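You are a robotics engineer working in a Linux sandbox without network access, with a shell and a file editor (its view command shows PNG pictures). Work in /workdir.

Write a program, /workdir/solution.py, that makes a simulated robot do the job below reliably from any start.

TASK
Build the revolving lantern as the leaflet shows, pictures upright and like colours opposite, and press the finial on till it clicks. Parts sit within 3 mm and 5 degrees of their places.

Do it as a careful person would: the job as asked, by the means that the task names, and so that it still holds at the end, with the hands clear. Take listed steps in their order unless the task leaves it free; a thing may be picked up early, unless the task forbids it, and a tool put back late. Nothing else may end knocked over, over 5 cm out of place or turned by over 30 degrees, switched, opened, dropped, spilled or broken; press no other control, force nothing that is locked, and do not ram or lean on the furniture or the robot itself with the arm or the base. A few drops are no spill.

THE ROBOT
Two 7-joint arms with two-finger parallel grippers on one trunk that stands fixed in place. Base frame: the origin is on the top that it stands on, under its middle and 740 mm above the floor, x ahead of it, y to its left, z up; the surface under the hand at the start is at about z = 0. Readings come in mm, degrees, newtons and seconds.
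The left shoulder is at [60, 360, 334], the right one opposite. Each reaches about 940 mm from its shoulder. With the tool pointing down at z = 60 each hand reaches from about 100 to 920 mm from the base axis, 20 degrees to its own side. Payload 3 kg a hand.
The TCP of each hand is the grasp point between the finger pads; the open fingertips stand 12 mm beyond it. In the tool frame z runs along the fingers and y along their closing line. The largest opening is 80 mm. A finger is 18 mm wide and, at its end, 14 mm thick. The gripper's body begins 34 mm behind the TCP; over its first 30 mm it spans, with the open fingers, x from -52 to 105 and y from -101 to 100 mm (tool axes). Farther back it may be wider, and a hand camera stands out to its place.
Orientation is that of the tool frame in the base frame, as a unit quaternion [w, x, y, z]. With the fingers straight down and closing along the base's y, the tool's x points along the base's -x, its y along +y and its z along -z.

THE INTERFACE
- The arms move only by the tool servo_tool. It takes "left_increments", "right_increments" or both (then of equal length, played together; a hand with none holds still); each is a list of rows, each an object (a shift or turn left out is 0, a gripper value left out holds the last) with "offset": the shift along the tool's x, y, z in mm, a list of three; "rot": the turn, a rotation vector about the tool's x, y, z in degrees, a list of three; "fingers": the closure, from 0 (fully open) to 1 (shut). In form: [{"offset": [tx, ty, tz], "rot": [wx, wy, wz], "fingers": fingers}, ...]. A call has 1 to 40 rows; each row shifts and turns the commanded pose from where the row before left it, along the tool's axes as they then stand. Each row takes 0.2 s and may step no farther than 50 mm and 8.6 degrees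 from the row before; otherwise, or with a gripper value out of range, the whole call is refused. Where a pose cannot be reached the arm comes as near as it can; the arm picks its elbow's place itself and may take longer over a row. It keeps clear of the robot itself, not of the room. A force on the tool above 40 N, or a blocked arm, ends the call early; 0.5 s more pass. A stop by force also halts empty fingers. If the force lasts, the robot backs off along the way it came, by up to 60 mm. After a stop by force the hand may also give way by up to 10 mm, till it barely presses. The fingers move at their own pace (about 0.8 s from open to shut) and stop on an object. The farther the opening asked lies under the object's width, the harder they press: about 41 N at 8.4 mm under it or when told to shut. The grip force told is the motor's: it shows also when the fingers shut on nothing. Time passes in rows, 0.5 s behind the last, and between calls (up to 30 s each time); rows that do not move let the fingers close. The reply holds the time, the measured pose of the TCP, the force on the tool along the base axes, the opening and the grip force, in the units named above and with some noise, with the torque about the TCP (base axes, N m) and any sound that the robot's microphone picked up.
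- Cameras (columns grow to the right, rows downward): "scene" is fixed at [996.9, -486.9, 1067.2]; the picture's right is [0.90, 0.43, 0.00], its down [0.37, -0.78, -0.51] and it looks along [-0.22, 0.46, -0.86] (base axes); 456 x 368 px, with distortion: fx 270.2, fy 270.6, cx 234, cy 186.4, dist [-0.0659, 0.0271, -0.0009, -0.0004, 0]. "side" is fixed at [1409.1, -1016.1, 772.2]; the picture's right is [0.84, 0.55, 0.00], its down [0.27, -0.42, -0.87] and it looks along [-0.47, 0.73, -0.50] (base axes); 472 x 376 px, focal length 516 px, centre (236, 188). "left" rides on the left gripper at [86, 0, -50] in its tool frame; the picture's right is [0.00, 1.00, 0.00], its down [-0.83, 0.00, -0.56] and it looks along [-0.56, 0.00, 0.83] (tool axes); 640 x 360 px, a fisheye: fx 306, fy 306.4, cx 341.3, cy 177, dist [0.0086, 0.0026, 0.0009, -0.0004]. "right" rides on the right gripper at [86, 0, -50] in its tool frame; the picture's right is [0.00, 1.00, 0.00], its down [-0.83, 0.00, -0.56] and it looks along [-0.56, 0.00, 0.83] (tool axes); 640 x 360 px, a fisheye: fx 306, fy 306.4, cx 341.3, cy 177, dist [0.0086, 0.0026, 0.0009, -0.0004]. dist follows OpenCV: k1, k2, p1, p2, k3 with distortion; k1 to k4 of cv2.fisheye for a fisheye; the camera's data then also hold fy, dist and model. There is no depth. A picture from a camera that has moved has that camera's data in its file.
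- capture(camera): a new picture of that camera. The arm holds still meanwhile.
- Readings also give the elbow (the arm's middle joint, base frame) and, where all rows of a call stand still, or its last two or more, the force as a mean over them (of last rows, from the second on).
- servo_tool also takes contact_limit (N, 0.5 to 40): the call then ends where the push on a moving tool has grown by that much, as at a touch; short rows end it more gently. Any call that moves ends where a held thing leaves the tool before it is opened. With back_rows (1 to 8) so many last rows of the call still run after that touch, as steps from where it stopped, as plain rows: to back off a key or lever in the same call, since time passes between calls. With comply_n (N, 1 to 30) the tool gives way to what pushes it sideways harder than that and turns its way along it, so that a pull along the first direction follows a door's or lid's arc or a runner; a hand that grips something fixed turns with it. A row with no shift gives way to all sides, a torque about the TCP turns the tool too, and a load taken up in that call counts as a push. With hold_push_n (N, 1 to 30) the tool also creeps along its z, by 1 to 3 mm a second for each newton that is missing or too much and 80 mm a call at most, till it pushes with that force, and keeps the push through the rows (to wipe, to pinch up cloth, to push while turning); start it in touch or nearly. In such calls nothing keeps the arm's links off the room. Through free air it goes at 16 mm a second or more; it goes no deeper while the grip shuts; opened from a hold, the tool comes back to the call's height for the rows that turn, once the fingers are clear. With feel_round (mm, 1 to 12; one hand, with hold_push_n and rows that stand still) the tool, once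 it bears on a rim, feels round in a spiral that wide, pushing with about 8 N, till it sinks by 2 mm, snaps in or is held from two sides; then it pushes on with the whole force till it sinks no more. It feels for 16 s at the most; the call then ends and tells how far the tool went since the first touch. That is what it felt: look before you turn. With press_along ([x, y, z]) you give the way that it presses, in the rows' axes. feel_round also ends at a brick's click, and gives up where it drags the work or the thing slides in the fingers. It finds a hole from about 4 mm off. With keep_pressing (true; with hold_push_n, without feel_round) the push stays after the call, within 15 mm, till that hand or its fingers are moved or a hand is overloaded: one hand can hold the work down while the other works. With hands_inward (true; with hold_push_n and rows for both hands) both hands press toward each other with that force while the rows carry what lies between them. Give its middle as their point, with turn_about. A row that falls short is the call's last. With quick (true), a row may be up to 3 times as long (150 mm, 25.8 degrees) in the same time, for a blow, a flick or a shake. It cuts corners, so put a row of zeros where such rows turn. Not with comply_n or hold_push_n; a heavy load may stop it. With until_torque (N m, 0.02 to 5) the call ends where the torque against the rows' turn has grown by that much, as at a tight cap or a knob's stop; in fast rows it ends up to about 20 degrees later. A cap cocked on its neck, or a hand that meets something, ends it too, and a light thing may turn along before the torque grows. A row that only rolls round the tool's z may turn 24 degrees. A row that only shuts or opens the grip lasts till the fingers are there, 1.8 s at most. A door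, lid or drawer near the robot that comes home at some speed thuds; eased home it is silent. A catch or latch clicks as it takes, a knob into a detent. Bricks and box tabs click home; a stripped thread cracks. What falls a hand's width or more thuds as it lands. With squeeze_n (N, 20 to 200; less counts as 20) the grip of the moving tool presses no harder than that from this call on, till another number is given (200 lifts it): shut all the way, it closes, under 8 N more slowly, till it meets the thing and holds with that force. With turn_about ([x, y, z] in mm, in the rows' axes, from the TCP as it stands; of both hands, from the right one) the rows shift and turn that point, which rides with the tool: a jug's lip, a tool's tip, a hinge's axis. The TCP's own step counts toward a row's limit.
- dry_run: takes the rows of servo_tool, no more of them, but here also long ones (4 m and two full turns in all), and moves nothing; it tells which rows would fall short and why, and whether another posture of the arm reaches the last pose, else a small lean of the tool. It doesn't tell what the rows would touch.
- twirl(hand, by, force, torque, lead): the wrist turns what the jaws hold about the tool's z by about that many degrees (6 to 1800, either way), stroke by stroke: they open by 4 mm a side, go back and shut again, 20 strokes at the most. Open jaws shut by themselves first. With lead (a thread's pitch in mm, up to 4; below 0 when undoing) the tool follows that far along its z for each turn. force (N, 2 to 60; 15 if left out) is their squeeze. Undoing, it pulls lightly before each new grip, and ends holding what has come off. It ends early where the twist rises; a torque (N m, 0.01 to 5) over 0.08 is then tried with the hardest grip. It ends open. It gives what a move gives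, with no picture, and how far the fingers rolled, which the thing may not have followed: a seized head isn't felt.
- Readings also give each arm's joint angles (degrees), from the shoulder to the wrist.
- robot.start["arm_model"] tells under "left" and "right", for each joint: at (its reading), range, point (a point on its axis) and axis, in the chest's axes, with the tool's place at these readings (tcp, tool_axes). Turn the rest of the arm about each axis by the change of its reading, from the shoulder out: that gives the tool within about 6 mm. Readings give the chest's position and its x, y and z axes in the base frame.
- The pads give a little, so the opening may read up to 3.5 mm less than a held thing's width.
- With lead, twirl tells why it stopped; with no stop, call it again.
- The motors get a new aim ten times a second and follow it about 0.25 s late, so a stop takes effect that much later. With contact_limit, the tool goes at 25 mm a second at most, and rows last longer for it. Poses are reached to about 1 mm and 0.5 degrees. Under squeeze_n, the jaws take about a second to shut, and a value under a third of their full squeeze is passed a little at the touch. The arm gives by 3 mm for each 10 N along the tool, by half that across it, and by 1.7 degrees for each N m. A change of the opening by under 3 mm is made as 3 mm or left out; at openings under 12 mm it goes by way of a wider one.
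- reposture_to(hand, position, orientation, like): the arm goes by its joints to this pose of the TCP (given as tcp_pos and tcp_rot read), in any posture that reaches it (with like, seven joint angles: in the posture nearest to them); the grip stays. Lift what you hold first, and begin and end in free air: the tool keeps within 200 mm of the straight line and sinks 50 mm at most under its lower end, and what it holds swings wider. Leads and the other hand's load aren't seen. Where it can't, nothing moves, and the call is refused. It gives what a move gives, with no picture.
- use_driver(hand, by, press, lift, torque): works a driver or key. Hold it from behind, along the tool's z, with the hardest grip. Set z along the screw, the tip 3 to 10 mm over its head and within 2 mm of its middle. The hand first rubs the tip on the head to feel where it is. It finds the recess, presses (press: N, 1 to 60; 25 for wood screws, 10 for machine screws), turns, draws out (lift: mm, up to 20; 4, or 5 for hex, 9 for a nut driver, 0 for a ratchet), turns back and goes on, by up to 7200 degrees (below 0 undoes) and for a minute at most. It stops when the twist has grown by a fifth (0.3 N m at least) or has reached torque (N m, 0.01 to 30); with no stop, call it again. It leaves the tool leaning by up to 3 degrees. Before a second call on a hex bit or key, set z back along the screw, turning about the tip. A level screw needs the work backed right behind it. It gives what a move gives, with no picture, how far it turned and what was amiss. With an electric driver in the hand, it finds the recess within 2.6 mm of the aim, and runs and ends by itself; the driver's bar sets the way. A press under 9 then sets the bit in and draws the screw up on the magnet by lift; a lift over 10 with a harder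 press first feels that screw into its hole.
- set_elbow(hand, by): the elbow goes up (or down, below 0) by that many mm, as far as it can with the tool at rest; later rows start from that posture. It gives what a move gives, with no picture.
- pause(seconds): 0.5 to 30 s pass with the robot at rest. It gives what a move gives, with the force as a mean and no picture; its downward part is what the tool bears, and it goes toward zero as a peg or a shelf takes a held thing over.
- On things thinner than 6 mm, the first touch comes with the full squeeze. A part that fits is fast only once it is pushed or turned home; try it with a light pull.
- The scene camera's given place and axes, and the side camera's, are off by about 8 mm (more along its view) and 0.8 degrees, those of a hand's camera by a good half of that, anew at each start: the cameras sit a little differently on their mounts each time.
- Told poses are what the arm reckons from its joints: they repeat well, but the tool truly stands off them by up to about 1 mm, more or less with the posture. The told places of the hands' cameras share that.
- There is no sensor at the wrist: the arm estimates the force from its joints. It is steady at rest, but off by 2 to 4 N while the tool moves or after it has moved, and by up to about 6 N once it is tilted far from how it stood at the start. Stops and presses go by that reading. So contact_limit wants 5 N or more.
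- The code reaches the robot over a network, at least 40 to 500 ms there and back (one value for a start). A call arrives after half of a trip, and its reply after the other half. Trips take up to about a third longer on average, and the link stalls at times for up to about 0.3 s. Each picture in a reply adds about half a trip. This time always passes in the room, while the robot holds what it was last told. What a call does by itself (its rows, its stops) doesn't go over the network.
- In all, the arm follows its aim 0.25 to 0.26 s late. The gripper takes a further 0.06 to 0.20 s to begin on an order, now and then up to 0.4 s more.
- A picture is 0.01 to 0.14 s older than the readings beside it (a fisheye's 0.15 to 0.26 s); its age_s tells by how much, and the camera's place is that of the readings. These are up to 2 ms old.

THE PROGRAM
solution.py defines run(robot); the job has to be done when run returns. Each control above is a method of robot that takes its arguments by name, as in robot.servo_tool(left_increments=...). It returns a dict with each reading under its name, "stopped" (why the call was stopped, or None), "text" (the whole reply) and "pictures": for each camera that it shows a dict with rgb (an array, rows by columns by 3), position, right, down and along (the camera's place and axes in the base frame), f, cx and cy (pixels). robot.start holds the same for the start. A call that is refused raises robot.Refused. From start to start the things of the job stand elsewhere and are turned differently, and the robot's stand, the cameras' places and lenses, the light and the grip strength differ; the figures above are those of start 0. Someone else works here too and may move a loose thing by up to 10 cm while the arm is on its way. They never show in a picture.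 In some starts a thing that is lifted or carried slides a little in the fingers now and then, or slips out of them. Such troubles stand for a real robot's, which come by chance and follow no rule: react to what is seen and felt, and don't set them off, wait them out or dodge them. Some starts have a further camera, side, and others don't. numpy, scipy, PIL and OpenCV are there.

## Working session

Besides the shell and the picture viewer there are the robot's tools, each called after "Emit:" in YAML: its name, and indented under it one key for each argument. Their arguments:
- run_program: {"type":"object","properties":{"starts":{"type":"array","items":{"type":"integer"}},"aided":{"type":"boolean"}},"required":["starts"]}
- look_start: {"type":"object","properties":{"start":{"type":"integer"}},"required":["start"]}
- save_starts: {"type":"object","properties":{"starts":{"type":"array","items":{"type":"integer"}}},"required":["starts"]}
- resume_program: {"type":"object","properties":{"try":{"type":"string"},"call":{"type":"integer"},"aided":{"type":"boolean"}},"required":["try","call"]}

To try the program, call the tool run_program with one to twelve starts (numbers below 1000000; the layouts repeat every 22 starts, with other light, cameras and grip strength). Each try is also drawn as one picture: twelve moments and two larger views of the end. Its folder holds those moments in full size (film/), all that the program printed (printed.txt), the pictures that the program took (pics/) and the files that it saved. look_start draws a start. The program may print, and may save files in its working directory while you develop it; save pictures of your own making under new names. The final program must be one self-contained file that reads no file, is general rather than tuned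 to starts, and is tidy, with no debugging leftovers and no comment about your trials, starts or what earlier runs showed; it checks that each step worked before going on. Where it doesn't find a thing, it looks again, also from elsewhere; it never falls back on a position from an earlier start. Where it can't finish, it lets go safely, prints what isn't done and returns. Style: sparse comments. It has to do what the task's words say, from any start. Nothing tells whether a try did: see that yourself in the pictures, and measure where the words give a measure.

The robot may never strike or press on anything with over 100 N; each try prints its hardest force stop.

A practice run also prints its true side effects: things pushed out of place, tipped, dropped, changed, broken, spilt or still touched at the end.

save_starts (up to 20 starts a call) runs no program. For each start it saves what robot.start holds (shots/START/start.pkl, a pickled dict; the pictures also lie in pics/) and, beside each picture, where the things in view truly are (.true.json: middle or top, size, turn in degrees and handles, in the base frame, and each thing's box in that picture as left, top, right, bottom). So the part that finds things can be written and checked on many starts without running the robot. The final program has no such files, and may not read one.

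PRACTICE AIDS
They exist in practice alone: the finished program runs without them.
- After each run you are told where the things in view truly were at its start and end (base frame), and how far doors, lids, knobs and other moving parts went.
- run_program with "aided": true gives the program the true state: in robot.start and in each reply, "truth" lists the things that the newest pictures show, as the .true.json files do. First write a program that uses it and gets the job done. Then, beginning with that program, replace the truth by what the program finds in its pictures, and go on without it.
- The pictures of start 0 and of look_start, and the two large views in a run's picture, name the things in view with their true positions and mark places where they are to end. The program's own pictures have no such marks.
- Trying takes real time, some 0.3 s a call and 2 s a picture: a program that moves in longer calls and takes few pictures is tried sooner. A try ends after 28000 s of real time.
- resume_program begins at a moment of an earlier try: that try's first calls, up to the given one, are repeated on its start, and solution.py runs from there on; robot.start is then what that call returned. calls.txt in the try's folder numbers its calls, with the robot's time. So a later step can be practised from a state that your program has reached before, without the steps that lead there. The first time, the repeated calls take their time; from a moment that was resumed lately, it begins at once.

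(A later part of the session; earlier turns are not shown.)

```bash
cd /workdir; cat src/i_body.py src/e_find.py
```

```text
# ---------------------------------------------------------------- moving and looking

Load = namedtuple('Load', 'name in_hand start carrier origin')
# Tool poses (point, heading, tilt, spin) from which the right hand looks the table over; the left mirrors them.
SURVEY = (((700, -200, 390), 0, 0, -100), ((600, -330, 400), 0, -15, 180), ((720, -480, 380), 0, 0, 90),
          ((720, -160, 380), 10, 5, 100), ((790, -110, 340), 15, 25, 15), ((790, -430, 340), 0, 25, 0))
PARKING = ((520, -470, 440), 0, 0, 90)


class Body:
    """The robot with what it knows of its surroundings."""

    def __init__(self, robot):
        self.robot, self.state = robot, robot.start
        self.arms = {hand: Arm(hand, self.state['chest position']) for hand in HANDS}
        self.scene, self.clutter = Scene(), []
        self.loads, self.aims, self.clicked = dict.fromkeys(HANDS), {}, False
        self.mounts = {hand: np.eye(4) for hand in HANDS}
        self.greys = {hand: np.full(3, 128.) for hand in HANDS}

    def call(self, control, **arguments):
        try:
            self.state = getattr(self.robot, control)(**arguments)
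        except self.robot.Refused as refusal:
            raise Refusal(f'a move was refused: {refusal}')
        self.clicked |= any(sound in str(self.state.get('heard')) for sound in ('snap', 'click'))
        return self.state['stopped']

    def tool(self, hand):
        T = moved(np.eye(4), self.state[hand + '_tcp_pos'])
        T[:3, :3] = Rotation.from_quat(np.roll(self.state[hand + '_tcp_rot'], -1)).as_matrix()
        return T

    def joints(self, hand):
        return self.arms[hand].from_readings(self.state[hand + '_joint angles'])

    def gap(self, hand):
        return self.state[hand + '_finger_gap']

    def force(self, hand):
        return np.array(self.state[hand + '_ft_force'], float)

    def held(self, hand):
        return self.tool(hand) @ self.loads[hand].in_hand

    def obstacles(self, but=(), scene=None):
        return (scene or self.scene).solids(but) + self.clutter + [TABLE, box(200, 900, 0, 130, 245)]

    def bulk(self, hand, q, margin=0.):
        """Solids that cover an arm and its hand."""
        balls = self.arms[hand].balls(q, [(0, -55, -50, 75), (0, 55, -50, 75), (50, 0, -60, 75)]).reshape(-1, 4)
        return [ball(r + margin, 0)._replace(pose=pose(x, y, z)) for x, y, z, r in balls]

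    def glide(self, hand, T, speed=150., gap=None, **options):
        """Moves the tool straight to T or, with a contact limit, till it touches."""
        change = inv(self.tool(hand)) @ T
        shift, turn = change[:3, 3], rotvec(change[:3, :3])
        n = int(max(np.linalg.norm(shift) / (.2 * speed), np.linalg.norm(turn) / 6)) + 1
        rows = [{'offset': (shift @ twist(np.r_[0, 0, 0, turn * i / n])[:3, :3] / n).tolist(),
                 'rot': (turn / n).tolist()} for i in range(n)]
        if gap is not None:
            rows[0]['fingers'] = 1 - gap / 80
        for i in range(0, n, 40):
            stopped = self.call('servo_tool', **{hand + '_increments': rows[i:i + 40]}, **options)
            if stopped and 'contact_limit' not in options:
                raise Failed(f'the {hand} arm was stopped: {stopped}')
            if stopped:
                return stopped

    def nudge(self, hand, shift, speed=150., **options):
        return self.glide(hand, moved(self.tool(hand), shift), speed, **options)

    def fingers(self, hand, gap, **options):
        self.call('servo_tool', **{hand + '_increments': [{'fingers': 1 - gap / 80}]}, **options)

    def travel(self, hand, goal):
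        """Takes the arm to the joint pose by a clear way."""
        arm, load = self.arms[hand], self.loads[hand]
        balls = arm.hand_balls(self.gap(hand))
        if load:
            # It may slide down in the fingers.
            shapes = [solids_of(load.name, moved(load.in_hand, -sag * self.tool(hand)[2, :3])) for sag in (0, 14)]
            balls = np.vstack([balls, *map(cover, shapes)])
        solids, self.aims[hand] = self.obstacles() + self.bulk(OTHER[hand], self.joints(OTHER[hand])), goal
        for margin in (25, 12, 4):
            legs = route(arm, self.joints(hand), goal, balls, solids, margin)
            if legs:
                break
        else:
            raise NoWay(f'the {hand} arm finds no clear way')
        log('ROUTE', hand, margin, len(legs) - 1)  #DEV
        # Given a long leg at once, the robot would choose a way of its own.
        for a, b in zip(legs, legs[1:]):
            for q in np.linspace(a, b, int(np.abs(b - a).max()) + 2)[1:]:
                self.swing(hand, q)

    def swing(self, hand, q, halvings=3):
        """Goes straight to a joint pose; a way that is refused as a whole is taken in halves."""
        T = self.arms[hand].frames(q)[0, 7]
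        try:
            stopped = self.call('reposture_to', hand=hand, position=T[:3, 3].tolist(), like=self.arms[hand].to_readings(q),
                                orientation=np.roll(Rotation.from_matrix(T[:3, :3]).as_quat(), 1).tolist())
        except Refusal:
            log('NOTE refused', halvings)  #DEV
            if not halvings:
                raise
            self.swing(hand, (self.joints(hand) + q) / 2, halvings - 1)
            return self.swing(hand, q, halvings - 1)
        if stopped:
            raise Failed(f'the {hand} arm was stopped on its way: {stopped}')

    def posture(self, hand, point, heading, tilt, spin):
        s = self.arms[hand].side
        T = tool_pose(np.multiply(point, [1, s, 1]), heading * s, tilt, spin * s)
        return self.arms[hand].solve(T[None], np.zeros(1))[0]

    def park(self, hand):
        q = self.posture(hand, *PARKING)
        if np.abs(q - self.joints(hand)).max() > .1:
            try:
                self.travel(hand, q)
            except NoWay:
                self.travel(OTHER[hand], self.posture(OTHER[hand], *PARKING))
                self.travel(hand, q)

    def approach(self, hand, goal):
        """Travels once the other arm is out of the way."""
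        self.park(OTHER[hand])
        self.travel(hand, goal)

    def look(self, hand, past_load=True, settle=True):
        if settle:
            self.call('pause', seconds=.5)
        view = View(self.robot.capture(camera=hand)['pictures'][hand], hand, self.tool(hand), self.gap(hand))
        view.pose = view.told @ self.mounts[hand]
        self.greys[hand] = view.balance(self.greys[hand])
        if past_load and self.loads[hand]:
            view.fingers += solids_of(self.loads[hand].name, self.held(hand))
        return view

    def survey(self):
        views = []
        for hand in HANDS:
            for viewpoint in SURVEY:
                self.approach(hand, self.posture(hand, *viewpoint))
                views.append(self.look(hand))
        return views

    def get_bearings(self):
        """Rises clear of the table, looks it over, sets the cameras' mounts right and finds all parts."""
        for hand in HANDS:
            self.nudge(hand, UP * max(0, 420 - self.tool(hand)[2, 3]), 220, gap=80)
        self.scene.poses['unknown'] = pose()
        self.park('right')
        views = self.survey()
        del self.scene.poses['unknown']
        self.mounts = calibrate(views)
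        for v in views:
            v.pose = v.told @ self.mounts[v.hand]
        self.scene.find_leaflets(views)
        for kind in LOOSE:
            if kind in ('base', 'finial'):
                maps = Maps(views, self.scene.solids(), y_range=(-680, 640))
            if self.scene.find(kind, views, maps) <= FOUND:
                raise Failed(f'the {kind} is nowhere to be seen')
        self.clutter = Maps(views, self.scene.solids(), (500, 920), (-560, 560)).clutter()
        return views


# ---------------------------------------------------------------- finding parts

def spots(paint, weight, z, points):
    return [(paint, z, x, y, weight / len(points)) for x, y in points]


def circle(r, n=12, x=0.):
    a = np.arange(n) * 2 * np.pi / n
    return np.c_[x + r * np.cos(a), r * np.sin(a)]


def outline(hx, hy, n=5):
    t = np.linspace(-.85, .85, n)
    return np.vstack([grid(t * hx, (-hy, hy)), grid((-hx, hx), t * hy)])


# Turns to try, and the colours expected (weight over 0) or not (under 0) around a part on the table.
PROBES = {
    'base': (range(0, 90, 5), spots('red', .5, 18, outline(63, 63)) + spots('red', .5, 18, outline(30, 30, 3))
             + spots('red', -.7, 18, outline(82, 82))),
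    'frame': (range(0, 90, 5), spots('red', .5, 24, outline(62, 62)) + spots('red', .5, 24, outline(43, 43))
              + spots('red', -.6, 24, outline(82, 82)) + spots('red', -.6, 24, outline(15, 15, 2))),
    'roof': (range(0, 90, 5), spots('green', .7, 12, outline(57, 57)) + spots('red', .3, 54, circle(7, 6))
             + spots('green', -.7, 12, outline(71, 71))),
    'light': ([0], spots('cream', 1, 18, np.vstack([circle(9), circle(16)])) + spots('cream', -1, 18, circle(27))),
    'drum': ([0], spots('fan', .7, 54, circle(24, 17)) + spots('red', .5, 72, circle(3, 4))
             + spots('fan', -.5, 54, circle(41, 17))),
    'finial': (range(0, 360, 15), spots('wood', .5, 10, circle(7, 8)) + spots('wood', .5, 6, circle(3.5, 6, 13))
               + spots('wood', -.8, 10, circle(28, 16, 4)) + spots('wood', -.4, 10, circle(15, 8)[2:7])
               + spots('red', -1, 10, circle(16, 8, 4)) + spots('green', -1, 10, circle(16, 8, 4))),
    'post stand': (range(0, 360, 3), spots('wood', .7, 18, outline(94, 24, 7))
                   + spots('wood', .3, 120, grid(POST_SLOTS, [0])) + spots('wood', -.7, 18, outline(110, 40, 7))),
    'panel stand': (range(0, 180, 4), spots('print', .4, 110, grid((-40, -20, 0, 20, 40), PANEL_SLOTS))
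                    + spots('print', .6, 54, grid((-40, -20, 0, 20, 40), PANEL_SLOTS))
                    + spots('print', -.7, 110, outline(60, 68)) + spots('red', -.5, 18, outline(30, 36))),
    'leaflet': (np.arange(-21, 21.1, 1.5), [p for inset, weight in ((6, .5), (-6, -.5)) for p in
                spots('white', weight, 2, grid([96 - inset], np.linspace(-200, 200, 21)))
                + spots('white', weight, 2, grid(range(-10, 91, 10), (inset - 210, 210 - inset)))]),
}


TINTS = {'light': 'cream', 'spindle': 'wood', 'drum': 'fan', 'post': 'wood', 'panel': 'print', 'frame': 'red',
         'roof': 'green', 'finial': 'wood'}


class Maps:
    """Several views laid over each other on level planes."""
    CELL, MARGIN = 2, 130

    def __init__(self, views, solids, x_range=(440, 960), y_range=(-720, 1000)):
        self.views, self.solids, self.layers = views, solids, {}
        self.xs, self.ys = (np.arange(*r, self.CELL, dtype=np.float32) for r in (x_range, y_range))
        self.depths, self.proofs = [], []
        for v in views:
            pixels = np.stack(np.meshgrid(*(np.arange(0, n + 4, 4.) for n in v.size)), -1)
            rays = v.rays(pixels)
            hits = cast(v.fingers + solids, v.eye, rays.reshape(-1, 3)).reshape(-1, *pixels.shape[:2])
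            depth, wooden = hits.min(0), np.array([s.paint == 'wood' for s in v.fingers + solids])[hits.argmin(0)]
            self.depths.append(np.where(v.shows(pixels), np.minimum(depth, 650), 0).astype(np.float32))
            ahead = v.eye[0] - v.eye[2] * rays[..., 0] / np.minimum(rays[..., 2], -.01)
            proof = np.where(np.isfinite(depth), .35 * ~wooden, (ahead > 480) & (ahead < 930))
            self.proofs.append(cv2.erode(proof.astype(np.float32), None))

    def plane(self, z):
        """For each view, where it shows the cells at a height, and how much it counts there."""
        points = np.stack(np.meshgrid(self.xs, self.ys, [z]), -1)[:, :, 0]
        for v, depth in zip(self.views, self.depths):
            pixels, distance = v.project(points).astype(np.float32), np.linalg.norm(points - v.eye, axis=-1)
            weight = (v.read(depth, pixels / 4) > distance - 5) * np.minimum(300 / distance, 1)
            yield pixels, weight.astype(np.float32)

    def layer(self, paint, z):
        if (paint, z) not in self.layers:
            total = weights = 0
            for v, (pixels, weight) in zip(self.views, self.plane(z)):
                like = v.read(likeness(paint, v.image).astype(np.float32), pixels)
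                total, weights = total + like * weight, weights + weight
            self.layers[paint, z] = np.pad(cv2.GaussianBlur(total / (weights + .1), (0, 0), .8), self.MARGIN)
        return self.layers[paint, z]

    def clutter(self):
        """Low blocks wherever something coloured shows beside the known things."""
        layer = self.layer('colour', 10)[self.MARGIN:-self.MARGIN, self.MARGIN:-self.MARGIN]
        rows, columns = np.nonzero(cv2.erode(layer, np.ones((3, 3))) > .6)
        points = np.c_[self.xs[columns], self.ys[rows], np.full((len(rows), 2), [10, 0])]
        cells = np.unique(np.rint(points[clearances(self.solids, points) > 9, :2] / 16), axis=0) * 16
        return [box(10, 10, 0, 10, x, y) for x, y in cells]

    def find(self, kind, count=1, apart=40):
        """The best places for a part, as (score, pose on the table)."""
        yaws, probes = PROBES[kind]
        best = np.full((len(self.ys), len(self.xs)), -9, np.float32)
        turn = np.zeros_like(best)
        for yaw in yaws:
            score, R = np.zeros_like(best), pose(yaw=yaw)[:2, :2]
            for paint, z, x, y, weight in probes:
                i, j = np.rint(R @ [x, y] / self.CELL).astype(int) + self.MARGIN
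                score = cv2.scaleAdd(self.layer(paint, z)[j:j + len(self.ys), i:i + len(self.xs)], weight, score)
            turn[score > best] = yaw
            best = np.maximum(best, score)
        found = []
        for _ in range(count):
            j, i = np.unravel_index(best.argmax(), best.shape)
            found.append((float(best[j, i]), pose(self.xs[i], self.ys[j], 0, turn[j, i])))
            best[np.hypot(self.xs - self.xs[i], self.ys[:, None] - self.ys[j]) < apart] = -9
        return found

    def unexplained(self, paint, heights):
        """How surely each cell (x, y, z) holds a paint; it proves most where the bare table should show."""
        likes, space = [likeness(paint, v.image).astype(np.float32) for v in self.views], []
        for z in heights:
            total = weights = 0
            for v, like, proof, (pixels, weight) in zip(self.views, likes, self.proofs, self.plane(z)):
                like = v.read(like, pixels)
                weight = weight * (1 - like * (1 - v.read(proof, pixels / 4)))
                total, weights = total + like * weight, weights + weight
            space.append((total / (weights + .6 + z / 200)).T**2)
        return np.pad(np.stack(space, -1), 1)

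    def find_fallen(self, kind, count=16):
        """The best poses for a part at any slant, as (score, pose): random ones are bred to fill its paint."""
        space, middle = self.unexplained(TINTS[kind], range(0, 160, self.CELL)), middle_of(kind)
        corner, random = np.array([self.xs[0], self.ys[0], 0]) - self.CELL, np.random.default_rng(0)
        cells = np.argwhere(space > .02)
        space[tuple(cells.T)] *= clearances(self.solids, np.c_[corner + self.CELL * cells, np.ones(len(cells))], 2) > 0
        points = middle + random.uniform(-85, 85, (200000, 3))
        gaps = clearances([s for s in SHAPES[kind] if s.paint], np.c_[points, np.zeros(len(points))])
        inside = random.permutation(points[np.argsort(gaps)[:max(40, (gaps < 0).sum())]])
        probes = np.vstack([inside[:40], points[(gaps > 7) & (gaps < 10)][:40]]) - middle

        def scores(R, t):
            at = np.rint((probes @ R.as_matrix().transpose(0, 2, 1) + t[:, None] - corner) / self.CELL).astype(int)
            return space[tuple(np.clip(at, 0, np.array(space.shape) - 1).T)].T @ np.repeat([1, -.8], 40) / 40

        if not space.any():
            return []
        odds = space[tuple(cells.T)].astype(float)**2 + 1e-9
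        t = corner + self.CELL * random.choice(cells, 200 * 300, p=odds / odds.sum()).astype(float)
        R = Rotation.from_quat(random.normal(size=(len(t), 4)))
        best = np.argsort(-np.concatenate([scores(R[k], t[k]) for k in np.split(np.arange(len(t)), 20)]))[:200]
        R, t = R[best], t[best]
        for spread in np.geomspace(8, .7, 16):
            each, jitter = np.repeat(np.arange(len(t)), 30), random.normal(0, spread, (len(t) * 30, 6))
            jitter[::30] = 0
            R, t = Rotation.from_rotvec(1.3 * jitter[:, 3:], degrees=True) * R[each], t[each] + jitter[:, :3]
            values = scores(R, t).reshape(-1, 30)
            best = 30 * np.arange(len(values)) + values.argmax(1)
            R, t = R[best], t[best]
        found = []
        for k in np.argsort(-values.max(1)):
            T = twist(np.r_[t[k], R[k].as_rotvec(degrees=True)]) @ moved(np.eye(4), -middle)
            if all(np.abs(apply(T - other, [middle, 2 * middle])).max() > 7 for _, other in found):
                found.append((values[k].max(), T))
        return found[:count]
```

```bash
cd /workdir; cat src/d_view.py src/f_fit.py src/f_mounts.py
```

```text
# ---------------------------------------------------------------- pictures

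def ramp(x, start, end):
    return np.clip((x - start) / (end - start), 0, 1)


def likeness(paint, rgb):
    """How well colours, given relative to the table's grey, match a paint (0 to 1)."""
    r, g, b = np.moveaxis(np.maximum(rgb, .05), -1, 0)
    warm, blue, bright = np.log(r / g), np.log(b / g), np.maximum(r, g)
    if paint in ('red', 'lacquer'):
        return ramp(warm, .4, .75) * ramp(blue, -.35, -.2) * ramp(bright, .3, .45)
    if paint == 'maroon':
        return ramp(warm, .14, .32) * ramp(blue, -.25, -.14)
    if paint == 'slit':
        return ramp(warm, .36, .18)
    if paint == 'green':
        return ramp(warm, -.15, -.35)
    if paint in ('wood', 'gold', 'fan'):
        return ramp(blue, -.1, -.22) * ramp(warm, 0, .08) * ramp(warm, .8, .55)
    if paint == 'cream':
        return ramp(bright, 1.15, 1.4) * ramp(blue, -.02, -.06) * ramp(warm, .2, .1)
    if paint == 'ivory':
        return ramp(blue, -.04, -.09) * ramp(warm, .18, .11) * ramp(bright, .5, .7)
    if paint == 'colour':
        return ramp(np.hypot(warm, blue), .2, .3)
    if paint == 'white':
        return ramp(np.minimum(g, b), .85, 1.3)
    if paint == 'dark':
        return ramp(bright, .95, .65)
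    if paint == 'black':
        return ramp(bright, .6, .35)
    if paint == 'print':
        return np.maximum(ramp(warm, .25, .4), ramp(blue, -.5, -.65))
    return ramp(np.hypot(warm, blue), .2, .1) * ramp(bright, .5, .7)


CAMERA = pose(86, 0, -50, pitch=-34)


def finger_boxes(gap):
    return [s for y in (-1, 1) for s in (box(9.5, 8, -8, 13, 0, y * (gap / 2 + 7.5)),
                                         box(11, 14, -36, -8, 0, y * (gap / 2 + 15)))]


class View:
    """A picture from a hand's fisheye camera."""

    def __init__(self, picture, hand, tool, gap):
        self.hand, self.tool, self.rgb = hand, tool, picture['rgb']
        self.told = np.eye(4)
        self.told[:3, :3] = Rotation.from_matrix(
            np.array([picture['right'], picture['down'], picture['along']], float).T).as_matrix()
        # The place told with the picture wanders against that of the tool, so it is not used.
        self.told[:3, 3] = (tool @ CAMERA)[:3, 3]
        self.pose, self.slack = self.told, 0.
        self.focal = np.array([picture['f'], picture.get('fy', picture['f'])])
        self.centre = np.array([picture['cx'], picture['cy']])
        self.lens = np.r_[picture['dist'][3::-1], 1]
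        self.size = np.array(self.rgb.shape[1::-1])
        self.fingers = placed(tool, finger_boxes(gap))
        self.image = None

    @property
    def eye(self):
        return self.pose[:3, 3]

    def project(self, points):
        X = (points - self.eye) @ self.pose[:3, :3]
        r = np.hypot(X[..., 0], X[..., 1]) + 1e-9
        angle = np.minimum(np.arctan2(r, X[..., 2]), 1.5)
        return X[..., :2] * (angle * np.polyval(self.lens, angle**2) / r)[..., None] * self.focal + self.centre

    def local_rays(self, pixels):
        x = (pixels - self.centre) / self.focal
        angle = radius = np.linalg.norm(x, axis=-1) + 1e-9
        for _ in range(4):
            angle = radius / np.polyval(self.lens, angle**2)
        return np.concatenate([x * (np.sin(angle) / radius)[..., None], np.cos(angle)[..., None]], -1)

    def rays(self, pixels):
        return self.local_rays(pixels) @ self.pose[:3, :3].T

    def shows(self, pixels, margin=3):
        inside = ((pixels > margin) & (pixels < self.size - 1 - margin)).all(-1)
        return inside & (np.linalg.norm((pixels - self.centre) / self.focal, axis=-1) < 1.04)

    def sees(self, points, solids=(), slack=3.):
        distance = np.linalg.norm(points - self.eye, axis=1)
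        first = cast(self.fingers + list(solids), self.eye, unit(points - self.eye)).min(0)
        return self.shows(self.project(points)) & (first > distance - slack)

    def read(self, image, pixels):
        pixels = pixels.astype(np.float32)
        return cv2.remap(image, pixels[..., 0], pixels[..., 1], cv2.INTER_LINEAR, borderMode=cv2.BORDER_REPLICATE)

    def colours(self, points):
        return self.read(self.image, self.project(points)[None])[0]

    def balance(self, grey):
        """Scales the colours by the table's grey, or by the one given if too little of the table shows."""
        table = grid(np.arange(660, 930, 10), np.arange(-550, 450, 10), [0])
        pixels = self.project(table)
        seen = self.read(self.rgb, pixels[None])[0][self.sees(table)].astype(float)
        seen = seen[np.ptp(seen, axis=1) < .2 * seen.max(1)]
        if len(seen) > 150:
            grey = np.median(seen, 0)
        self.image = cv2.GaussianBlur((self.rgb / grey).astype(np.float32), (0, 0), .6)
        return grey


def grid(*axes):
    return np.array(list(itertools.product(*axes)), float)


# ---------------------------------------------------------------- fitting outlines

GLOSSY = ('lacquer', 'maroon', 'slit')


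def edges(solid, eye, step):
    """Points and directions along the lines that can form a solid's outline from the eye."""
    half, e, lines = solid.half, apply(inv(solid.pose), eye), []

    def line(middle, axis):
        n = int(np.sqrt(24 * half[axis] / step))
        t = (np.arange(n)[:, None] + .5) / max(n, 1) * 2 - 1
        lines.append((middle + t * half * np.eye(3)[axis], np.tile(np.eye(3)[axis], (n, 1))))

    def ring(middle, u, v, r):
        n = int(np.clip(12 * np.sqrt(r / step), 12, 90))
        c, s = circle(1, n).T[:, :, None]
        lines.append((middle + r * (c * u + s * v), c * v - s * u))

    if solid.paint == 'line':
        line(np.zeros(3), half.argmax())
    elif solid.form == 'box':
        for axis, a, b in itertools.product(range(3), (-1, 1), (-1, 1)):
            corner = np.insert([a, b], axis, 0) * half
            if (corner * (e - corner) > 0).sum() in (1, 1 + (solid.paint in GLOSSY)):
                line(corner, axis)
    elif solid.form == 'rod':
        for z in (-half[2], half[2]):
            ring(z * UP, *np.eye(3)[:2], half[0])
        spread = np.arccos(min(1, half[0] / np.hypot(*e[:2])))
        for a in np.arctan2(e[1], e[0]) + np.array([-spread, spread]):
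            line(half * [np.cos(a), np.sin(a), 0], 2)
    else:
        u, k = unit(np.cross(e, [.3, .5, .8])), half[0]**2 / (e @ e)
        ring(k * e, u, np.cross(unit(e), u), half[0] * np.sqrt(1 - k))
    points, directions = (np.vstack(x) for x in zip(*lines or [(np.zeros((0, 3)),) * 2]))
    return apply(solid.pose, points), directions @ solid.pose[:3, :3].T


def paints_hit(solids, eye, rays):
    """Distances to the solids, and the paint that each ray meets; glossy ones do not show at a grazing angle."""
    hits = cast(solids, eye, rays)
    first = np.where(np.isfinite(hits.min(0)), hits.argmin(0), -1)
    seen = np.array([s.paint or '' for s in solids] + [''])[first]
    for i in set(first[np.isin(seen, GLOSSY)]):
        s, at = solids[i], np.flatnonzero(first == i)
        face = (np.abs(apply(inv(s.pose), eye + rays[at] * hits[i, at, None])) - s.half).argmax(1)
        seen[at[(np.abs(dot(rays[at], s.pose[:3, :3].T[face])) < .36) & (s.form == 'box')]] = ''
    return hits, seen


def visible_outline(view, own, others):
    """Where a part's paints should end in a view: points, pixels, outward normals and paints."""
    step = max(1., np.linalg.norm(own[0].pose[:3, 3] - view.eye) / 100)
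    unclear = (None, 'vague') if step < 1.3 else (None, 'vague', 'slit')
    pieces = [edges(s, view.eye, step) + (s.paint,) for s in own if s.paint not in unclear]
    points, directions = (np.vstack([p[i] for p in pieces]) for i in (0, 1))
    paints = np.concatenate([[p[2]] * len(p[0]) for p in pieces])
    pixels = view.project(points)
    normals = unit(view.project(points + .1 * directions) - pixels) @ [[0, 1], [-1, 0]]
    keep = view.shows(pixels, 6)
    points, pixels, normals, paints = points[keep], pixels[keep], normals[keep], paints[keep]
    distance, sides = np.linalg.norm(points - view.eye, axis=1), []
    for side in (-1, 1):
        rays = view.rays(pixels + side * 1.2 * normals)
        hits, seen = paints_hit(own + view.fingers + others, view.eye, rays)
        sides.append((seen, hits.min(0) - distance, hits[len(own):].min(0) - distance))
    seen, depths, other_depths = np.array([s[0] for s in sides]), *np.array([s[1:] for s in sides]).swapaxes(0, 1)
    in_a, in_b = seen == paints
    inner, outer = np.where(in_a, depths, depths[::-1])
    keep = (in_a != in_b) & (np.abs(inner) < 12) & (outer > -6) & (seen != 'vague').all(0)
    keep |= (paints == 'line') & (np.abs(depths) < 3).all(0) & (np.abs(np.minimum(depths, 9).sum(0)) < 1)
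    keep &= other_depths.min(0) > -4
    return points[keep], pixels[keep], (normals * np.where(in_a, 1, -1)[:, None])[keep], paints[keep]


def trace(view, pixels, normals, paints, reach):
    """How far outward from the pixels each paint ends, or a dark line runs, in the picture, and how surely."""
    steps = np.arange(-reach - 2, reach + 2.1, .5)
    lines = pixels[:, None] + steps[:, None] * normals[:, None]
    sideways = normals[:, None] @ [[0, 1], [-1, 0]]
    colours = np.mean([view.read(view.image, lines + k * sideways) for k in (-1, 0, 1)], 0)
    steep = np.linalg.norm(colours[:, 2:] - colours[:, :-2], axis=2)[:, 2:-2]
    green = colours[paints == 'line', :, 1]
    steep[paints == 'line'] = np.maximum(np.minimum(green[:, :-6], green[:, 6:]) - green[:, 3:-3], 0)
    before, peak, after = steep[:, :-2], steep[:, 1:-1], steep[:, 2:]
    gate = np.ones_like(peak)
    for paint in set(paints) - {'line'}:
        like = likeness(paint, colours[paints == paint])
        gate[paints == paint] = like[:, :-8] * (1 - (0 if paint == 'paper' else .9) * like[:, 8:])
    sure = gate * ramp(peak, .01, .08) * ((peak >= before) & (peak > after))
    best = (sure * np.sqrt(peak) * np.exp(-.7 * (steps[4:-4] / reach)**2)).argmax(1)
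    at = np.arange(len(pixels)), best
    between = (before[at] - after[at]) / np.minimum(before[at] - 2 * peak[at] + after[at], -1e-6) / 4
    return steps[4:-4][best] + np.clip(between, -.25, .25), sure[at]


def leverage(T, points, gradients):
    """Change of the residuals with a small twist of the frame T."""
    g = gradients @ T[:3, :3]
    return np.hstack([g, np.radians(np.cross(apply(inv(T), points), g))])


def outline_terms(view, own, others, reach):
    points, pixels, normals, paints = visible_outline(view, own, others)
    if not len(points):
        return points, points, *np.zeros((3, 0))
    gradients = np.stack([dot(view.project(points + .1 * e) - pixels, normals) * 10 for e in np.eye(3)], 1)
    # From close by, the shapes are less exact than the pixels.
    grain = np.maximum(1, .4 * np.linalg.norm(gradients, axis=1))
    offsets, sure = trace(view, pixels, normals, paints, round(reach * np.median(grain)))
    return points, gradients / grain[:, None], offsets / grain, sure, paints != 'line'


def robust_solve(J, offsets, sure, prior, stiffness, reach):
    """The step that explains the offsets best; outliers count less and less."""
    x = np.zeros(J.shape[1])
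    for scale in np.geomspace(reach, max(.5, reach / 5), 8):
        w = sure / (1 + ((offsets - J @ x) / scale)**2)**2
        x = np.linalg.solve(J.T * w @ J + np.diag(stiffness), J.T * w @ offsets - stiffness * prior)
    return x


def fit(views, shape, T, spread, others, pivot=None, reaches=(8, 4, 2)):
    """The pose of a part that matches its outline in the views, and the share of it that is found there.

    spread tells how far the part may be off T, as shifts and turns in the frame pivot."""
    pivot = T if pivot is None else pivot
    # Beside the pose, each view has a shift of its own, and a width by which the paints spill over their edges.
    stiffness = np.maximum(np.r_[spread, np.ravel([[v.slack] * 3 + [.4] for v in views])], 1e-3)**-2
    total = np.zeros(len(stiffness))
    for reach in reaches:
        frame, own = pivot @ twist(total[:6]), total[6:].reshape(-1, 4)
        terms = [outline_terms(v, placed(moved(frame @ inv(pivot) @ T, shift), shape), others, reach)
                 for v, shift in zip(views, own[:, :3])]
        points, gradients, offsets, sure, spills = (np.concatenate(x) for x in zip(*terms))
        if len(points) < 6:
            return T, 0.
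        counts = [len(t[0]) for t in terms]
        weights = np.minimum(1, 80 / np.repeat(counts, counts))
        J = np.c_[leverage(frame, points, gradients), block_diag(*[np.c_[t[1], t[4]] for t in terms])]
        offsets = offsets - spills * np.repeat(own[:, 3], counts)
        step = robust_solve(J, offsets, sure * weights, total, stiffness, reach)
        total += step
    share = weights @ (np.minimum(1, 2 * sure) * (np.abs(offsets - J @ step) < 1)) / max(weights.sum(), 20)
    return pivot @ twist(total[:6]) @ inv(pivot) @ T, float(share)


# ---------------------------------------------------------------- the cameras' mounts

# Points and directions of the lines where the dark pads meet the white fingers, with the hand wide open.
PAD_EDGES = np.array([[(9, -49, 3.5), (9, 49, 3.5), (0, -49, -4.8), (0, 49, -4.8)], [UP, UP, (1, 0, 0), (1, 0, 0)]])


def ray_miss(p1, r1, p2, r2):
    """How far two rays pass each other (about in pixels), and how far along each they do."""
    n = np.cross(r1, r2)
    square, apart = dot(n, n) + 1e-12, p2 - p1
    d1, d2 = dot(np.cross(apart, r2), n) / square, dot(np.cross(apart, r1), n) / square
    return 300 * dot(apart, n) / np.sqrt(square) / np.hypot(d1, d2), d1, d2


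def shared_features(views):
    """For each feature that two views show: their indices, and its ray in each camera's frame."""
    sift, features = cv2.SIFT_create(contrastThreshold=.015, enable_precise_upscale=True), []
    for v in views:
        points, marks = sift.detectAndCompute(cv2.cvtColor(v.rgb, cv2.COLOR_RGB2GRAY), None)
        small = np.array([p.size < 8 for p in points])
        features.append((v.local_rays(np.array([p.pt for p in points])[small]),
                         np.sqrt(marks / marks.sum(1, keepdims=True))[small]))
    told, pairs = np.array([v.told for v in views]), []
    for i, j in itertools.combinations(range(len(views)), 2):
        (a, marks_a), (b, marks_b) = features[i], features[j]
        unlike = np.sqrt(np.maximum(0, 2 - 2 * marks_a @ marks_b.T))
        m, n = np.nonzero(unlike < .6)
        miss, d1, d2 = ray_miss(told[i, :3, 3], a[m] @ told[i, :3, :3].T, told[j, :3, 3], b[n] @ told[j, :3, :3].T)
        off = (np.abs(miss) > 8) | (np.minimum(d1, d2) < 120)
        unlike[m[off], n[off]] = 2
        best, (first, second) = unlike.argmin(1), np.partition(unlike, 1, 1)[:, :2].T
        sure = (first < .45) & (first < .75 * second) & (unlike.argmin(0)[best] == np.arange(len(a)))
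        pairs += [(i, j, *a[k], *b[best[k]]) for k in np.flatnonzero(sure)]
    pairs = np.array(pairs)
    return (*pairs[:, :2].T.astype(int), pairs[:, 2:5], pairs[:, 5:8])


def pad_rays(views):
    """Rays to the pads' edges, in the frame of one hand's camera."""
    view, (middles, directions) = views[0], PAD_EDGES
    points = middles[:, None] + np.linspace(-5, 5, 7)[:, None] * directions[:, None]
    brightness = np.log(np.median([v.image.mean(2) for v in views], 0) + .05)

    def pixels(p):
        return view.project(apply(view.tool, p))

    shifts = grid(*[np.arange(-10, 10.1, .7)] * 3)[:, None]
    inside, outside = (view.read(brightness, pixels(points.reshape(-1, 3) * [1, k, 1] + shifts)) for k in (.985, 1.015))
    points = points + shifts[np.minimum(outside - inside, .7).sum(1).argmax()]
    normals = unit(pixels(points + .1 * directions[:, None]) - pixels(points)) @ [[0, 1], [-1, 0]]
    normals *= np.sign(dot(normals, pixels(points * [1, 1.01, 1]) - pixels(points)))[..., None]
    offsets = [np.median([trace(v, p, n, np.full(7, 'dark'), 3)[0] for v in views]) for p, n in zip(pixels(points), normals)]
    return view.local_rays(pixels(points[:, 3]) + normals[:, 3] * np.c_[offsets])


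def calibrate(views):
    """How each camera really sits on its hand, from the features that the views share and from its own fingers."""
    i, j, rays_i, rays_j = shared_features(views)
    told, hands = np.array([v.told for v in views]), [HANDS.index(v.hand) for v in views]
    own = [[v for v in views if v.hand == hand] for hand in HANDS]
    pads = [pad_rays(vs) for vs in own]
    # The unknowns: the two mounts, the error of each view, and a shift of each arm as a whole.
    spread = np.array([[5, 5, 5, .5, .5, .5]] * 2 + [[.3, .3, .3, .04, .04, .04]] * len(views) + [[.8] * 6])

    def misses(x):
        d = x.reshape(-1, 6) * spread
        cameras = [inv(vs[0].tool) @ vs[0].told @ twist(mount) for vs, mount in zip(own, d)]
        at_pads = [ray_miss(T[:3, 3], rays @ T[:3, :3].T, *PAD_EDGES)[0] for T, rays in zip(cameras, pads)]
        shifts, d = d[-1].reshape(2, 3)[hands], d[hands] + d[2:-1]
        eyes = told[:, :3, 3] + (told[:, :3, :3] @ d[:, :3, None])[..., 0] + shifts
        R = told[:, :3, :3] @ Rotation.from_rotvec(d[:, 3:], degrees=True).as_matrix()
        a, b = np.einsum('nab,nb->na', R[i], rays_i), np.einsum('nab,nb->na', R[j], rays_j)
        return np.r_[np.ravel(at_pads), ray_miss(eyes[i], a, eyes[j], b)[0]]

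    x, weights = np.zeros(spread.size), np.r_[np.full(8, 100.), np.full(len(i), 6.)]
    for reach in (20, 5, 2.5):
        now = misses(x)
        J = np.array([misses(x + .01 * e) - now for e in np.eye(len(x))]).T / .01
        x += robust_solve(J, -now, weights, x, np.ones(len(x)), reach)
    return {hand: twist(d) for hand, d in zip(HANDS, x.reshape(-1, 6) * spread)}
```

```bash
cd /workdir/dev; cat sub.py hooks.py x3.py mock.py mk.sh t56.py x9.py x9a.py x9b.py res.py
```

```text
def sub(p,*pairs):
    p='/workdir/'+p; s=open(p).read()
    for a,b in zip(pairs[::2],pairs[1::2]):
        assert s.count(a)==1,(p,a,s.count(a)); s=s.replace(a,b)
    open(p,'w').write(s)


import pickle, time, traceback, base64, zlib
np.set_printoptions(precision=2, suppress=True, linewidth=200)
VIEWS, FITS, NCALL, LAST = [], [], [0], [0]
def log(*a): print(*a, file=open('log.txt', 'a'))
def v6(T): return np.r_[T[:3, 3], rotvec(T[:3, :3])]
_call = Body.call
KNOWN = set()
def call(self, control, **kw):
    r = _call(self, control, **kw); NCALL[0] += 1; LAST[0] = NCALL[0]
    h = kw.get('hand') or ('left' if 'left_increments' in kw else 'right' if 'right_increments' in kw else getattr(self, 'lasthand', 'right'))
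    self.lasthand = h
    o = {k: v for k, v in kw.items() if k not in ('hand', 'position', 'orientation', 'like', 'left_increments', 'right_increments', 'seconds')}
    extra = {k: v for k, v in self.state.items() if not k.startswith(('left_', 'right_', 'chest')) and 'joints allow' not in k and not k.startswith('stopped') and k not in ('time_s', 'text', 'stopped', 'pictures', 'truth', 'stops so far')}
    log(f"  [{NCALL[0]} {self.state['time_s']}] {control[:5]} {h[0]} {o or ''} p{self.tool(h)[:3,3]} F{self.force(h)} M{np.array(self.state[h+'_moment'])} g{self.gap(h)} {(r or '')[:75]} {('EXTRA ' + str(extra)) if extra else ''}")
    if 'like' in kw and np.abs(np.array(kw['like']) - self.state[h + '_joint angles']).max() > 6: log('NOTE posture', (np.array(kw['like']) - self.state[h + '_joint angles']).round())
    print(NCALL[0], self.state['text'], file=open('text.txt', 'a'))
    return r
Body.call = call
_look = Body.look
def look(self, hand, *a, **k):
    v = _look(self, hand, *a, **k); NCALL[0] += 1; v.index = len(VIEWS); VIEWS.append(v)
    for i in range(12, len(VIEWS) - 8):
        if not isinstance(VIEWS[i], dict): VIEWS[i] = slim(VIEWS[i])
    log(f'  view {v.index} {hand}'); return v
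Body.look = look
_fit = fit
def fit(views, shape, T, spread, others, pivot=None, *a, **k):
    kind = ([n for n, s in [*SHAPES.items(), *LOOKS.items()] if s is shape] + ['lantern'])[0]
    X, share = _fit(views, shape, T, spread, others, pivot, *a, **k)
    if len(views) < 10 and all(hasattr(v, 'index') for v in views) and (kind != 'leaflet'):
        P = T if pivot is None else pivot
        FITS.append(zlib.compress(pickle.dumps(([v.index for v in views], kind, T, X, share, [tuple(s) for s in others], spread, pivot, [tuple(s) for s in shape])), 1))
        log(f'  fit {len(FITS)-1} {kind} v{[v.index for v in views]} share {share:.2f} d{v6(inv(P) @ X @ inv(T) @ P)} at {X[:3,3]} yaw {yaw_of(X):.1f} lean {lean_of(X):.1f}')
    return X, share
def checkpoint(self, tag):
    d = {k: v for k, v in self.__dict__.items() if k not in ('robot', 'state', 'arms', 'scene')}
    d['loads'] = {h: l and tuple(l) for h, l in self.loads.items()}; d['clutter'] = [tuple(c) for c in self.clutter]
    pickle.dump((d, self.scene.__dict__, LAST[0]), open(f'cp_{tag}.pkl', 'wb')); log(f'== {tag} call {LAST[0]} t {self.state["time_s"]}')
def restore(self, blob):
    d, sc, NCALL[0] = pickle.loads(zlib.decompress(base64.b64decode(blob)))
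    self.__dict__.update(d); self.scene.__dict__.update(sc); self.loads = {h: l and Load(*l) for h, l in d['loads'].items()}
    self.clutter = [Solid(*c) for c in self.clutter]
def slim(v):
    d = dict({k: x for k, x in v.__dict__.items() if k not in ('maps', 'image', 'fingers')}, fingers=[tuple(s) for s in v.fingers], grey=np.median((v.rgb / (v.image + 1e-6)).reshape(-1, 3)[::7], 0))
    d['rgb'] = cv2.imencode('.png', d['rgb'])[1].tobytes(); return d
def dump():
    vs = [v if isinstance(v, dict) else slim(v) for v in VIEWS]
    import resource; log('RSS', resource.getrusage(0).ru_maxrss // 1000, 'cpu', round(time.process_time()))
    fs = FITS
    pickle.dump((vs, fs), open('fits.pkl', 'wb'))
_begin, _run = Builder.begin, run
def begin(self):
    if 'BLOB' in globals(): restore(self, BLOB)
    else:
        _begin(self); checkpoint(self, 'survey')
        log('SCENE', {n: (T[:3, 3].round(1).tolist(), round(yaw_of(T), 1)) for n, T in self.scene.poses.items()}, self.yellow)
Builder.begin = begin
def run(robot):
    try: _run(robot)
    except Exception:
        log(traceback.format_exc()); print('EXC', traceback.format_exc()[-300:])
    dump()
# kinematic dry run of the whole plan, no pictures
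import build,sys
build.load('/workdir/dev/hooks.py')
from data import *
import sol,time
from feas2 import scene
LOG=[]
sol.log=lambda *a: LOG.append(' '.join(map(str,a)))
sol.checkpoint=lambda *a: None
def clutter(s):
    fn=rundir(s)+'/clutter.pkl'
    if not os.path.exists(fn): pickle.dump([tuple(c) for c in Maps(survey(s),scene(s).solids(),(500,920),(-560,560)).clutter()],open(fn,'wb'))
    return [Solid(*c) for c in pickle.load(open(fn,'rb'))]
class Rob:
    class Refused(Exception): pass
class Mock(Builder):
    def __init__(self,s):
        r=Rob(); r.start=pickle.load(open(f'/workdir/shots/{s%22}/start.pkl','rb')); super().__init__(r); self.scene=scene(s%22)
        if s>=22:
            g=np.random.default_rng(s)
            for _ in range(200):
                n=LOOSE[g.integers(8)]; d=np.r_[g.uniform(-70,70,2),0]; T=moved(self.scene.poses[n],d)
                b=cover(solids_of(n,T))
                if 480<b[:,0].min() and b[:,0].max()<925 and clearances(self.scene.solids([n]+self.scene.riders(n)),b).min()>12: self.scene.move(n,T); LOG.append(f'MOVED {n} {d}'); break
        self.q={h:self.posture(h,*PARKING) for h in HANDS}; self.g=dict.fromkeys(HANDS,80.); self.homes=dict(self.scene.poses)
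        P=sorted(self.parts('panel'),key=lambda n:self.scene.poses[n][0,3]); self.yellow={P[1],P[3]}; self.n=0; self.clutter=clutter(s%22); self.room=(99,)
    def tool(self,h): return self.arms[h].frames(self.q[h])[0,7]
    def joints(self,h): return self.q[h]
    def gap(self,h): return self.g[h]
    def call(self,control,**k):
        self.n+=1
        if control=='reposture_to': self.q[k['hand']]=self.arms[k['hand']].from_readings(k['like'])
    def glide(self,h,T,*a,**k):
        self.n+=1; q=self.arms[h].follow(self.q[h][None],T[None],6)[0]
        if np.isnan(q[0]): LOG.append(f'SHORTFALL {h} {T[:3,3]}'); raise Failed('falls short')
        self.q[h]=q; c=clearances(self.scene.solids(),self.arms[h].balls(q)).min(); self.room=min(self.room,(round(float(c)),LOG[-1][:18]))
    def fingers(self,h,g,**k): self.g[h]=g or (14 if self.loads[OTHER[h]] else HANDLING[kind_of(self.target)].width)
    def grasp(self,g): self.target=g.name; super().grasp(g)
    def locate(self,*a): pass
    def look(self,*a,**k): pass
    def measure_load(self,*a): pass
    def force(self,h): return 0
    def seek(self,*a): pass
    def check(self,*a): pass
    def find_finial(self,*a): pass
    def press(self,*a): self.clicked=True
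    def sight(self,h,*a,**k): return self.loads[h[0]].in_hand
if __name__=='__main__':
  for s in map(int,sys.argv[1:]):
    LOG.clear(); b=Mock(s); t=time.time(); end='ok'
    try: b.build(); b.withdraw()
    except Failed as e: end=f'FAILED {e}'
    open(f'/tmp/mock{s}.txt','w').write('\n'.join(LOG))
    out=[]
    for l in LOG:
        w=l.split()
        if w[0]=='JOB': out.append(f'{w[1][:2]}{w[2][0]}{w[6]}:{w[4].lstrip("0")}')
        elif w[0] in('DRAG','STROKE','TROUBLE','SHORTFALL','MOVED'): out.append('<'+' '.join(w if w[0]!='STROKE' else [w[0],w[2][:4]]+w[-4:])[:60]+'>')
        elif w[0]=='RAKE': out.append(f'<RAKE {w[1]} {float(w[2]):.2f}>')
        elif w[:2]==['NOTE','witness']: out.append('w'+w[2].lstrip('0'))
        elif w[0]=='ROUTE' and (w[2]!='25' or int(w[3])>3): out.append(f'[m{w[2]}/{w[3]}]')
        elif w[0]=='carry': out.append(f'<c{w[2][0]}{w[3]}>')
        elif w[0]=='FINIAL': out.append(f'F{w[1][1:]}/{w[2][1:]}')
    print(s,end,b.room,f'{time.time()-t:.0f}s',' '.join(out),flush=True)
#!/bin/bash
export OMP_NUM_THREADS=1 OPENBLAS_NUM_THREADS=1; cd /workdir/dev; a=(); b=(); i=0
for s in "$@"; do if (( i++ % 2 )); then b+=($s); else a+=($s); fi; done
python mock.py ${a[@]} > /tmp/a.txt 2>&1 & sleep 2; python mock.py ${b[@]} > /tmp/b.txt 2>&1; wait; cat /tmp/a.txt /tmp/b.txt | sort -n -s
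import build,sys
build.load()
from load import *
from fv import draw
from meas import sheet
import time,glob
np.set_printoptions(precision=2,suppress=True,linewidth=200)
def cases(kinds):
    for r in sorted(glob.glob('/workdir/runs/05[678]_*')):
        D=[d for d in pickle.load(open(r+'/drops.pkl','rb')) if kind_of(d['name']) in kinds]
        if D: V,F=load(r.split('/')[-1])
        for d in D:
            sc=Scene(); sc.poses=dict(d['poses']); sc.carriers=dict(d['carriers'])
            yield r[-11:],d,sc,[V[i] for i in d['views']]
if __name__=='__main__':
  for r,d,sc,views in cases(sys.argv[1].split(',')):
    kind=kind_of(d['name']); last=d['last']; others=sc.solids(); c=middle_of(kind)
    print(r,d['name'],last.round(),[(t['centre'],t['tilt']) for t in d['truth']])
    for n in map(int,sys.argv[2:]):
        t=time.time()
        maps=Maps(views[:n],others+[Solid(*x) for x in d['clutter']],(max(last[0]-220,480),min(last[0]+220,960)),(last[1]-220,last[1]+220))
        res=[]
        for s,T in maps.find_fallen(kind,16):
            X,sh=fit(views[:n],LOOKS[kind],T,[4,4,4,5,5,5],others,T@pose(*c)); g=clearances(others+[TABLE],cover(solids_of(kind,X))).min(); res.append((s*sh*(g>-6),s,sh,X,g))
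        res.sort(key=lambda x:-x[0])
        def err(X): return min([np.linalg.norm(apply(X,c)-t['centre']) for t in d['truth']],default=999)
        far=[x for x in res if np.linalg.norm(apply(x[3]-res[0][3],c))>15][:1]
        print('   ',n,f'{time.time()-t:.0f}s',' | '.join(f'{v:.2f}={s:.2f}x{sh:.2f} err {err(X):.0f} lean {lean_of(X):.0f} g{g:.0f}' for v,s,sh,X,g in res[:2]+far),flush=True)
DROPS=[]
WORD={'light':'light','spindle':'spindle','drum':'drum','post':'grooved','panel':'lantern panel','frame':'top frame','roof':'roof','finial':'finial'}
def drop(b,hand,goal,rnd):
    arm,load=b.arms[hand],b.loads[hand]
    balls=np.vstack([arm.hand_balls(b.gap(hand)),cover(solids_of(load.name,load.in_hand))])
    solids=b.obstacles()+b.bulk(OTHER[hand],b.joints(OTHER[hand]))
    legs=route(arm,b.joints(hand),goal,balls,solids,25) or route(arm,b.joints(hand),goal,balls,solids,8)
    L=np.array([np.abs(p-q).max() for p,q in zip(legs,legs[1:])]); at=rnd.uniform()*L.sum()
    for p,q,l in zip(legs,legs[1:],L):
        q=p+(q-p)*min(1,at/l)
        for x in np.linspace(p,q,int(np.abs(q-p).max())+2)[1:]: b.swing(hand,x)
        at-=l
        if at<=0: break
    b.scene.poses[load.name],b.loads[hand]=b.held(hand),None
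    b.fingers(hand,HANDLING[kind_of(load.name)].opening); b.call('pause',seconds=2)
def collect(b,name,hand):
    last=b.scene.poses[name][:3,3]; truth={}; cap=b.robot.capture
    def capture(**k):
        r=cap(**k)
        for t in r.get('truth') or []: truth[t['name'],tuple(np.round(np.array(t['centre'])/5))]=t
        return r
    class R:
        def __getattr__(s,k): return capture if k=='capture' else getattr(real,k)
    real=b.robot; b.robot=R()
    def remoteness(lookout):
        eye = apply(inv(b.arms[lookout[0]].frames(lookout[1])[0, 7] @ CAMERA), last)
        return np.linalg.norm(eye)**3 / eye[2]**2
    P=b.scene.poses.pop(name)
    b.nudge(hand, np.clip(260 - b.tool(hand)[2, 3], 0, 50) * UP, 40, gap=80)
    views=[b.look(hand)]
    for hand,q in sorted([(h, b.posture(h, *v)) for h in HANDS for v in SURVEY], key=remoteness)[:6]:
        b.approach(hand,q); views.append(b.look(hand))
    b.robot=real; kind=kind_of(name)
    known=[apply(T,middle_of(kind)) for n,T in b.scene.poses.items() if kind_of(n)==kind]
    ts=[t for t in truth.values() if WORD[kind] in t['name'] and all(np.linalg.norm(k-t['centre'])>12 for k in known) and not any(np.linalg.norm(np.array(t['centre'])-d['truth'][0]['centre'])<6 for d in DROPS if d['truth'])]
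    DROPS.append(dict(name=name,last=last,views=[v.index for v in views],truth=ts,poses=dict(b.scene.poses),carriers=dict(b.scene.carriers),clutter=[tuple(c) for c in b.clutter],all=list(truth.values())))
    pickle.dump(DROPS,open('drops.pkl','wb'))
    print(name,'from',last.round(),'->',[(t['centre'],t.get('tilt'),t.get('foot_top_z')) for t in ts])
    others=b.scene.solids()
    maps=Maps(views,others+b.clutter,(max(last[0]-200,480),min(last[0]+200,960)),(last[1]-200,last[1]+200))
    for s,T in maps.find_fallen(kind,30):
        if ts and np.linalg.norm(apply(T,middle_of(kind))-ts[0]['centre'])<15:
            b.scene.poses[name+'#x']=fit(views,LOOKS[kind],T,[4,4,4,5,5,5],others,T@pose(*middle_of(kind)))[0]; break
def run(robot):
    b=Builder(robot); rnd=np.random.default_rng(int(abs(robot.start['left_tcp_pos'][0])*10+abs(robot.start['right_tcp_pos'][1])*10))
    try:
        b.begin()
        mode=MODE
        for kind in mode[0]:
            while b.waiting(kind): b.persist(b.add,kind)
        for kind in mode[1]:
            try:
                ghosts={n:b.scene.poses.pop(n) for n in list(b.scene.poses) if n.endswith('x')}
                b.scene.straighten(); h=HANDLING[kind]; names=b.waiting(kind)
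                b.scene.poses.update({n:T for n,T in ghosts.items()})
                name=names[rnd.integers(len(names))]; sc=b.scene.copy()
                if h.support not in sc.poses or sc.carriers.get(h.support,'base')!='base' or (h.support!='base' and h.support not in sc.carriers):
                    sc.poses[h.support]=sc.poses['base']@pose(z={'light':18,'frame':128,'roof':132}[h.support])
                plan=max(b.plans(name,[sc.poses[name]],sc,b.seatings(kind,sc))[0],key=lambda p:p.score*rnd.uniform(.5,1))
                if not plan.score: print(name,'no plan'); continue
                b.pick(plan.grasp); hand=plan.grasp.hand
                drop(b,hand,b.posture(hand,MEETING,-90,0,0) if kind=='spindle' else plan.start,rnd); collect(b,name,hand)
            except Failed as e:
                print(kind,e)
                for hand in HANDS: b.loads[hand]=None; b.fingers(hand,80); b.nudge(hand,30*UP)
    except Exception: print(traceback.format_exc()[-600:])
    finally: dump()
MODE=(('light','spindle','drum','post'),('panel','panel','panel','panel','roof','frame'))
MODE=((),('light','post','post','drum','post','post','finial'))
# usage: res.py RUN TAG xfile [call]  -> solution.py that restores the checkpoint
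import sys,pickle,zlib,base64,build,glob
run,tag,x=sys.argv[1:4]
d,sc,n=pickle.load(open(f'/workdir/runs/{run}/cp_{tag}.pkl','rb'))
if len(sys.argv)>4: n=int(sys.argv[4])
blob=base64.b64encode(zlib.compress(pickle.dumps((d,sc,n)))).decode()
open('/workdir/solution.py','w').write(build.text(sorted(glob.glob('/workdir/src/[a-x]_*.py'))+['/workdir/dev/hooks.py','/workdir/dev/'+x])+f'\nBLOB = {blob!r}\n')
print('try',run,'call',n)
```

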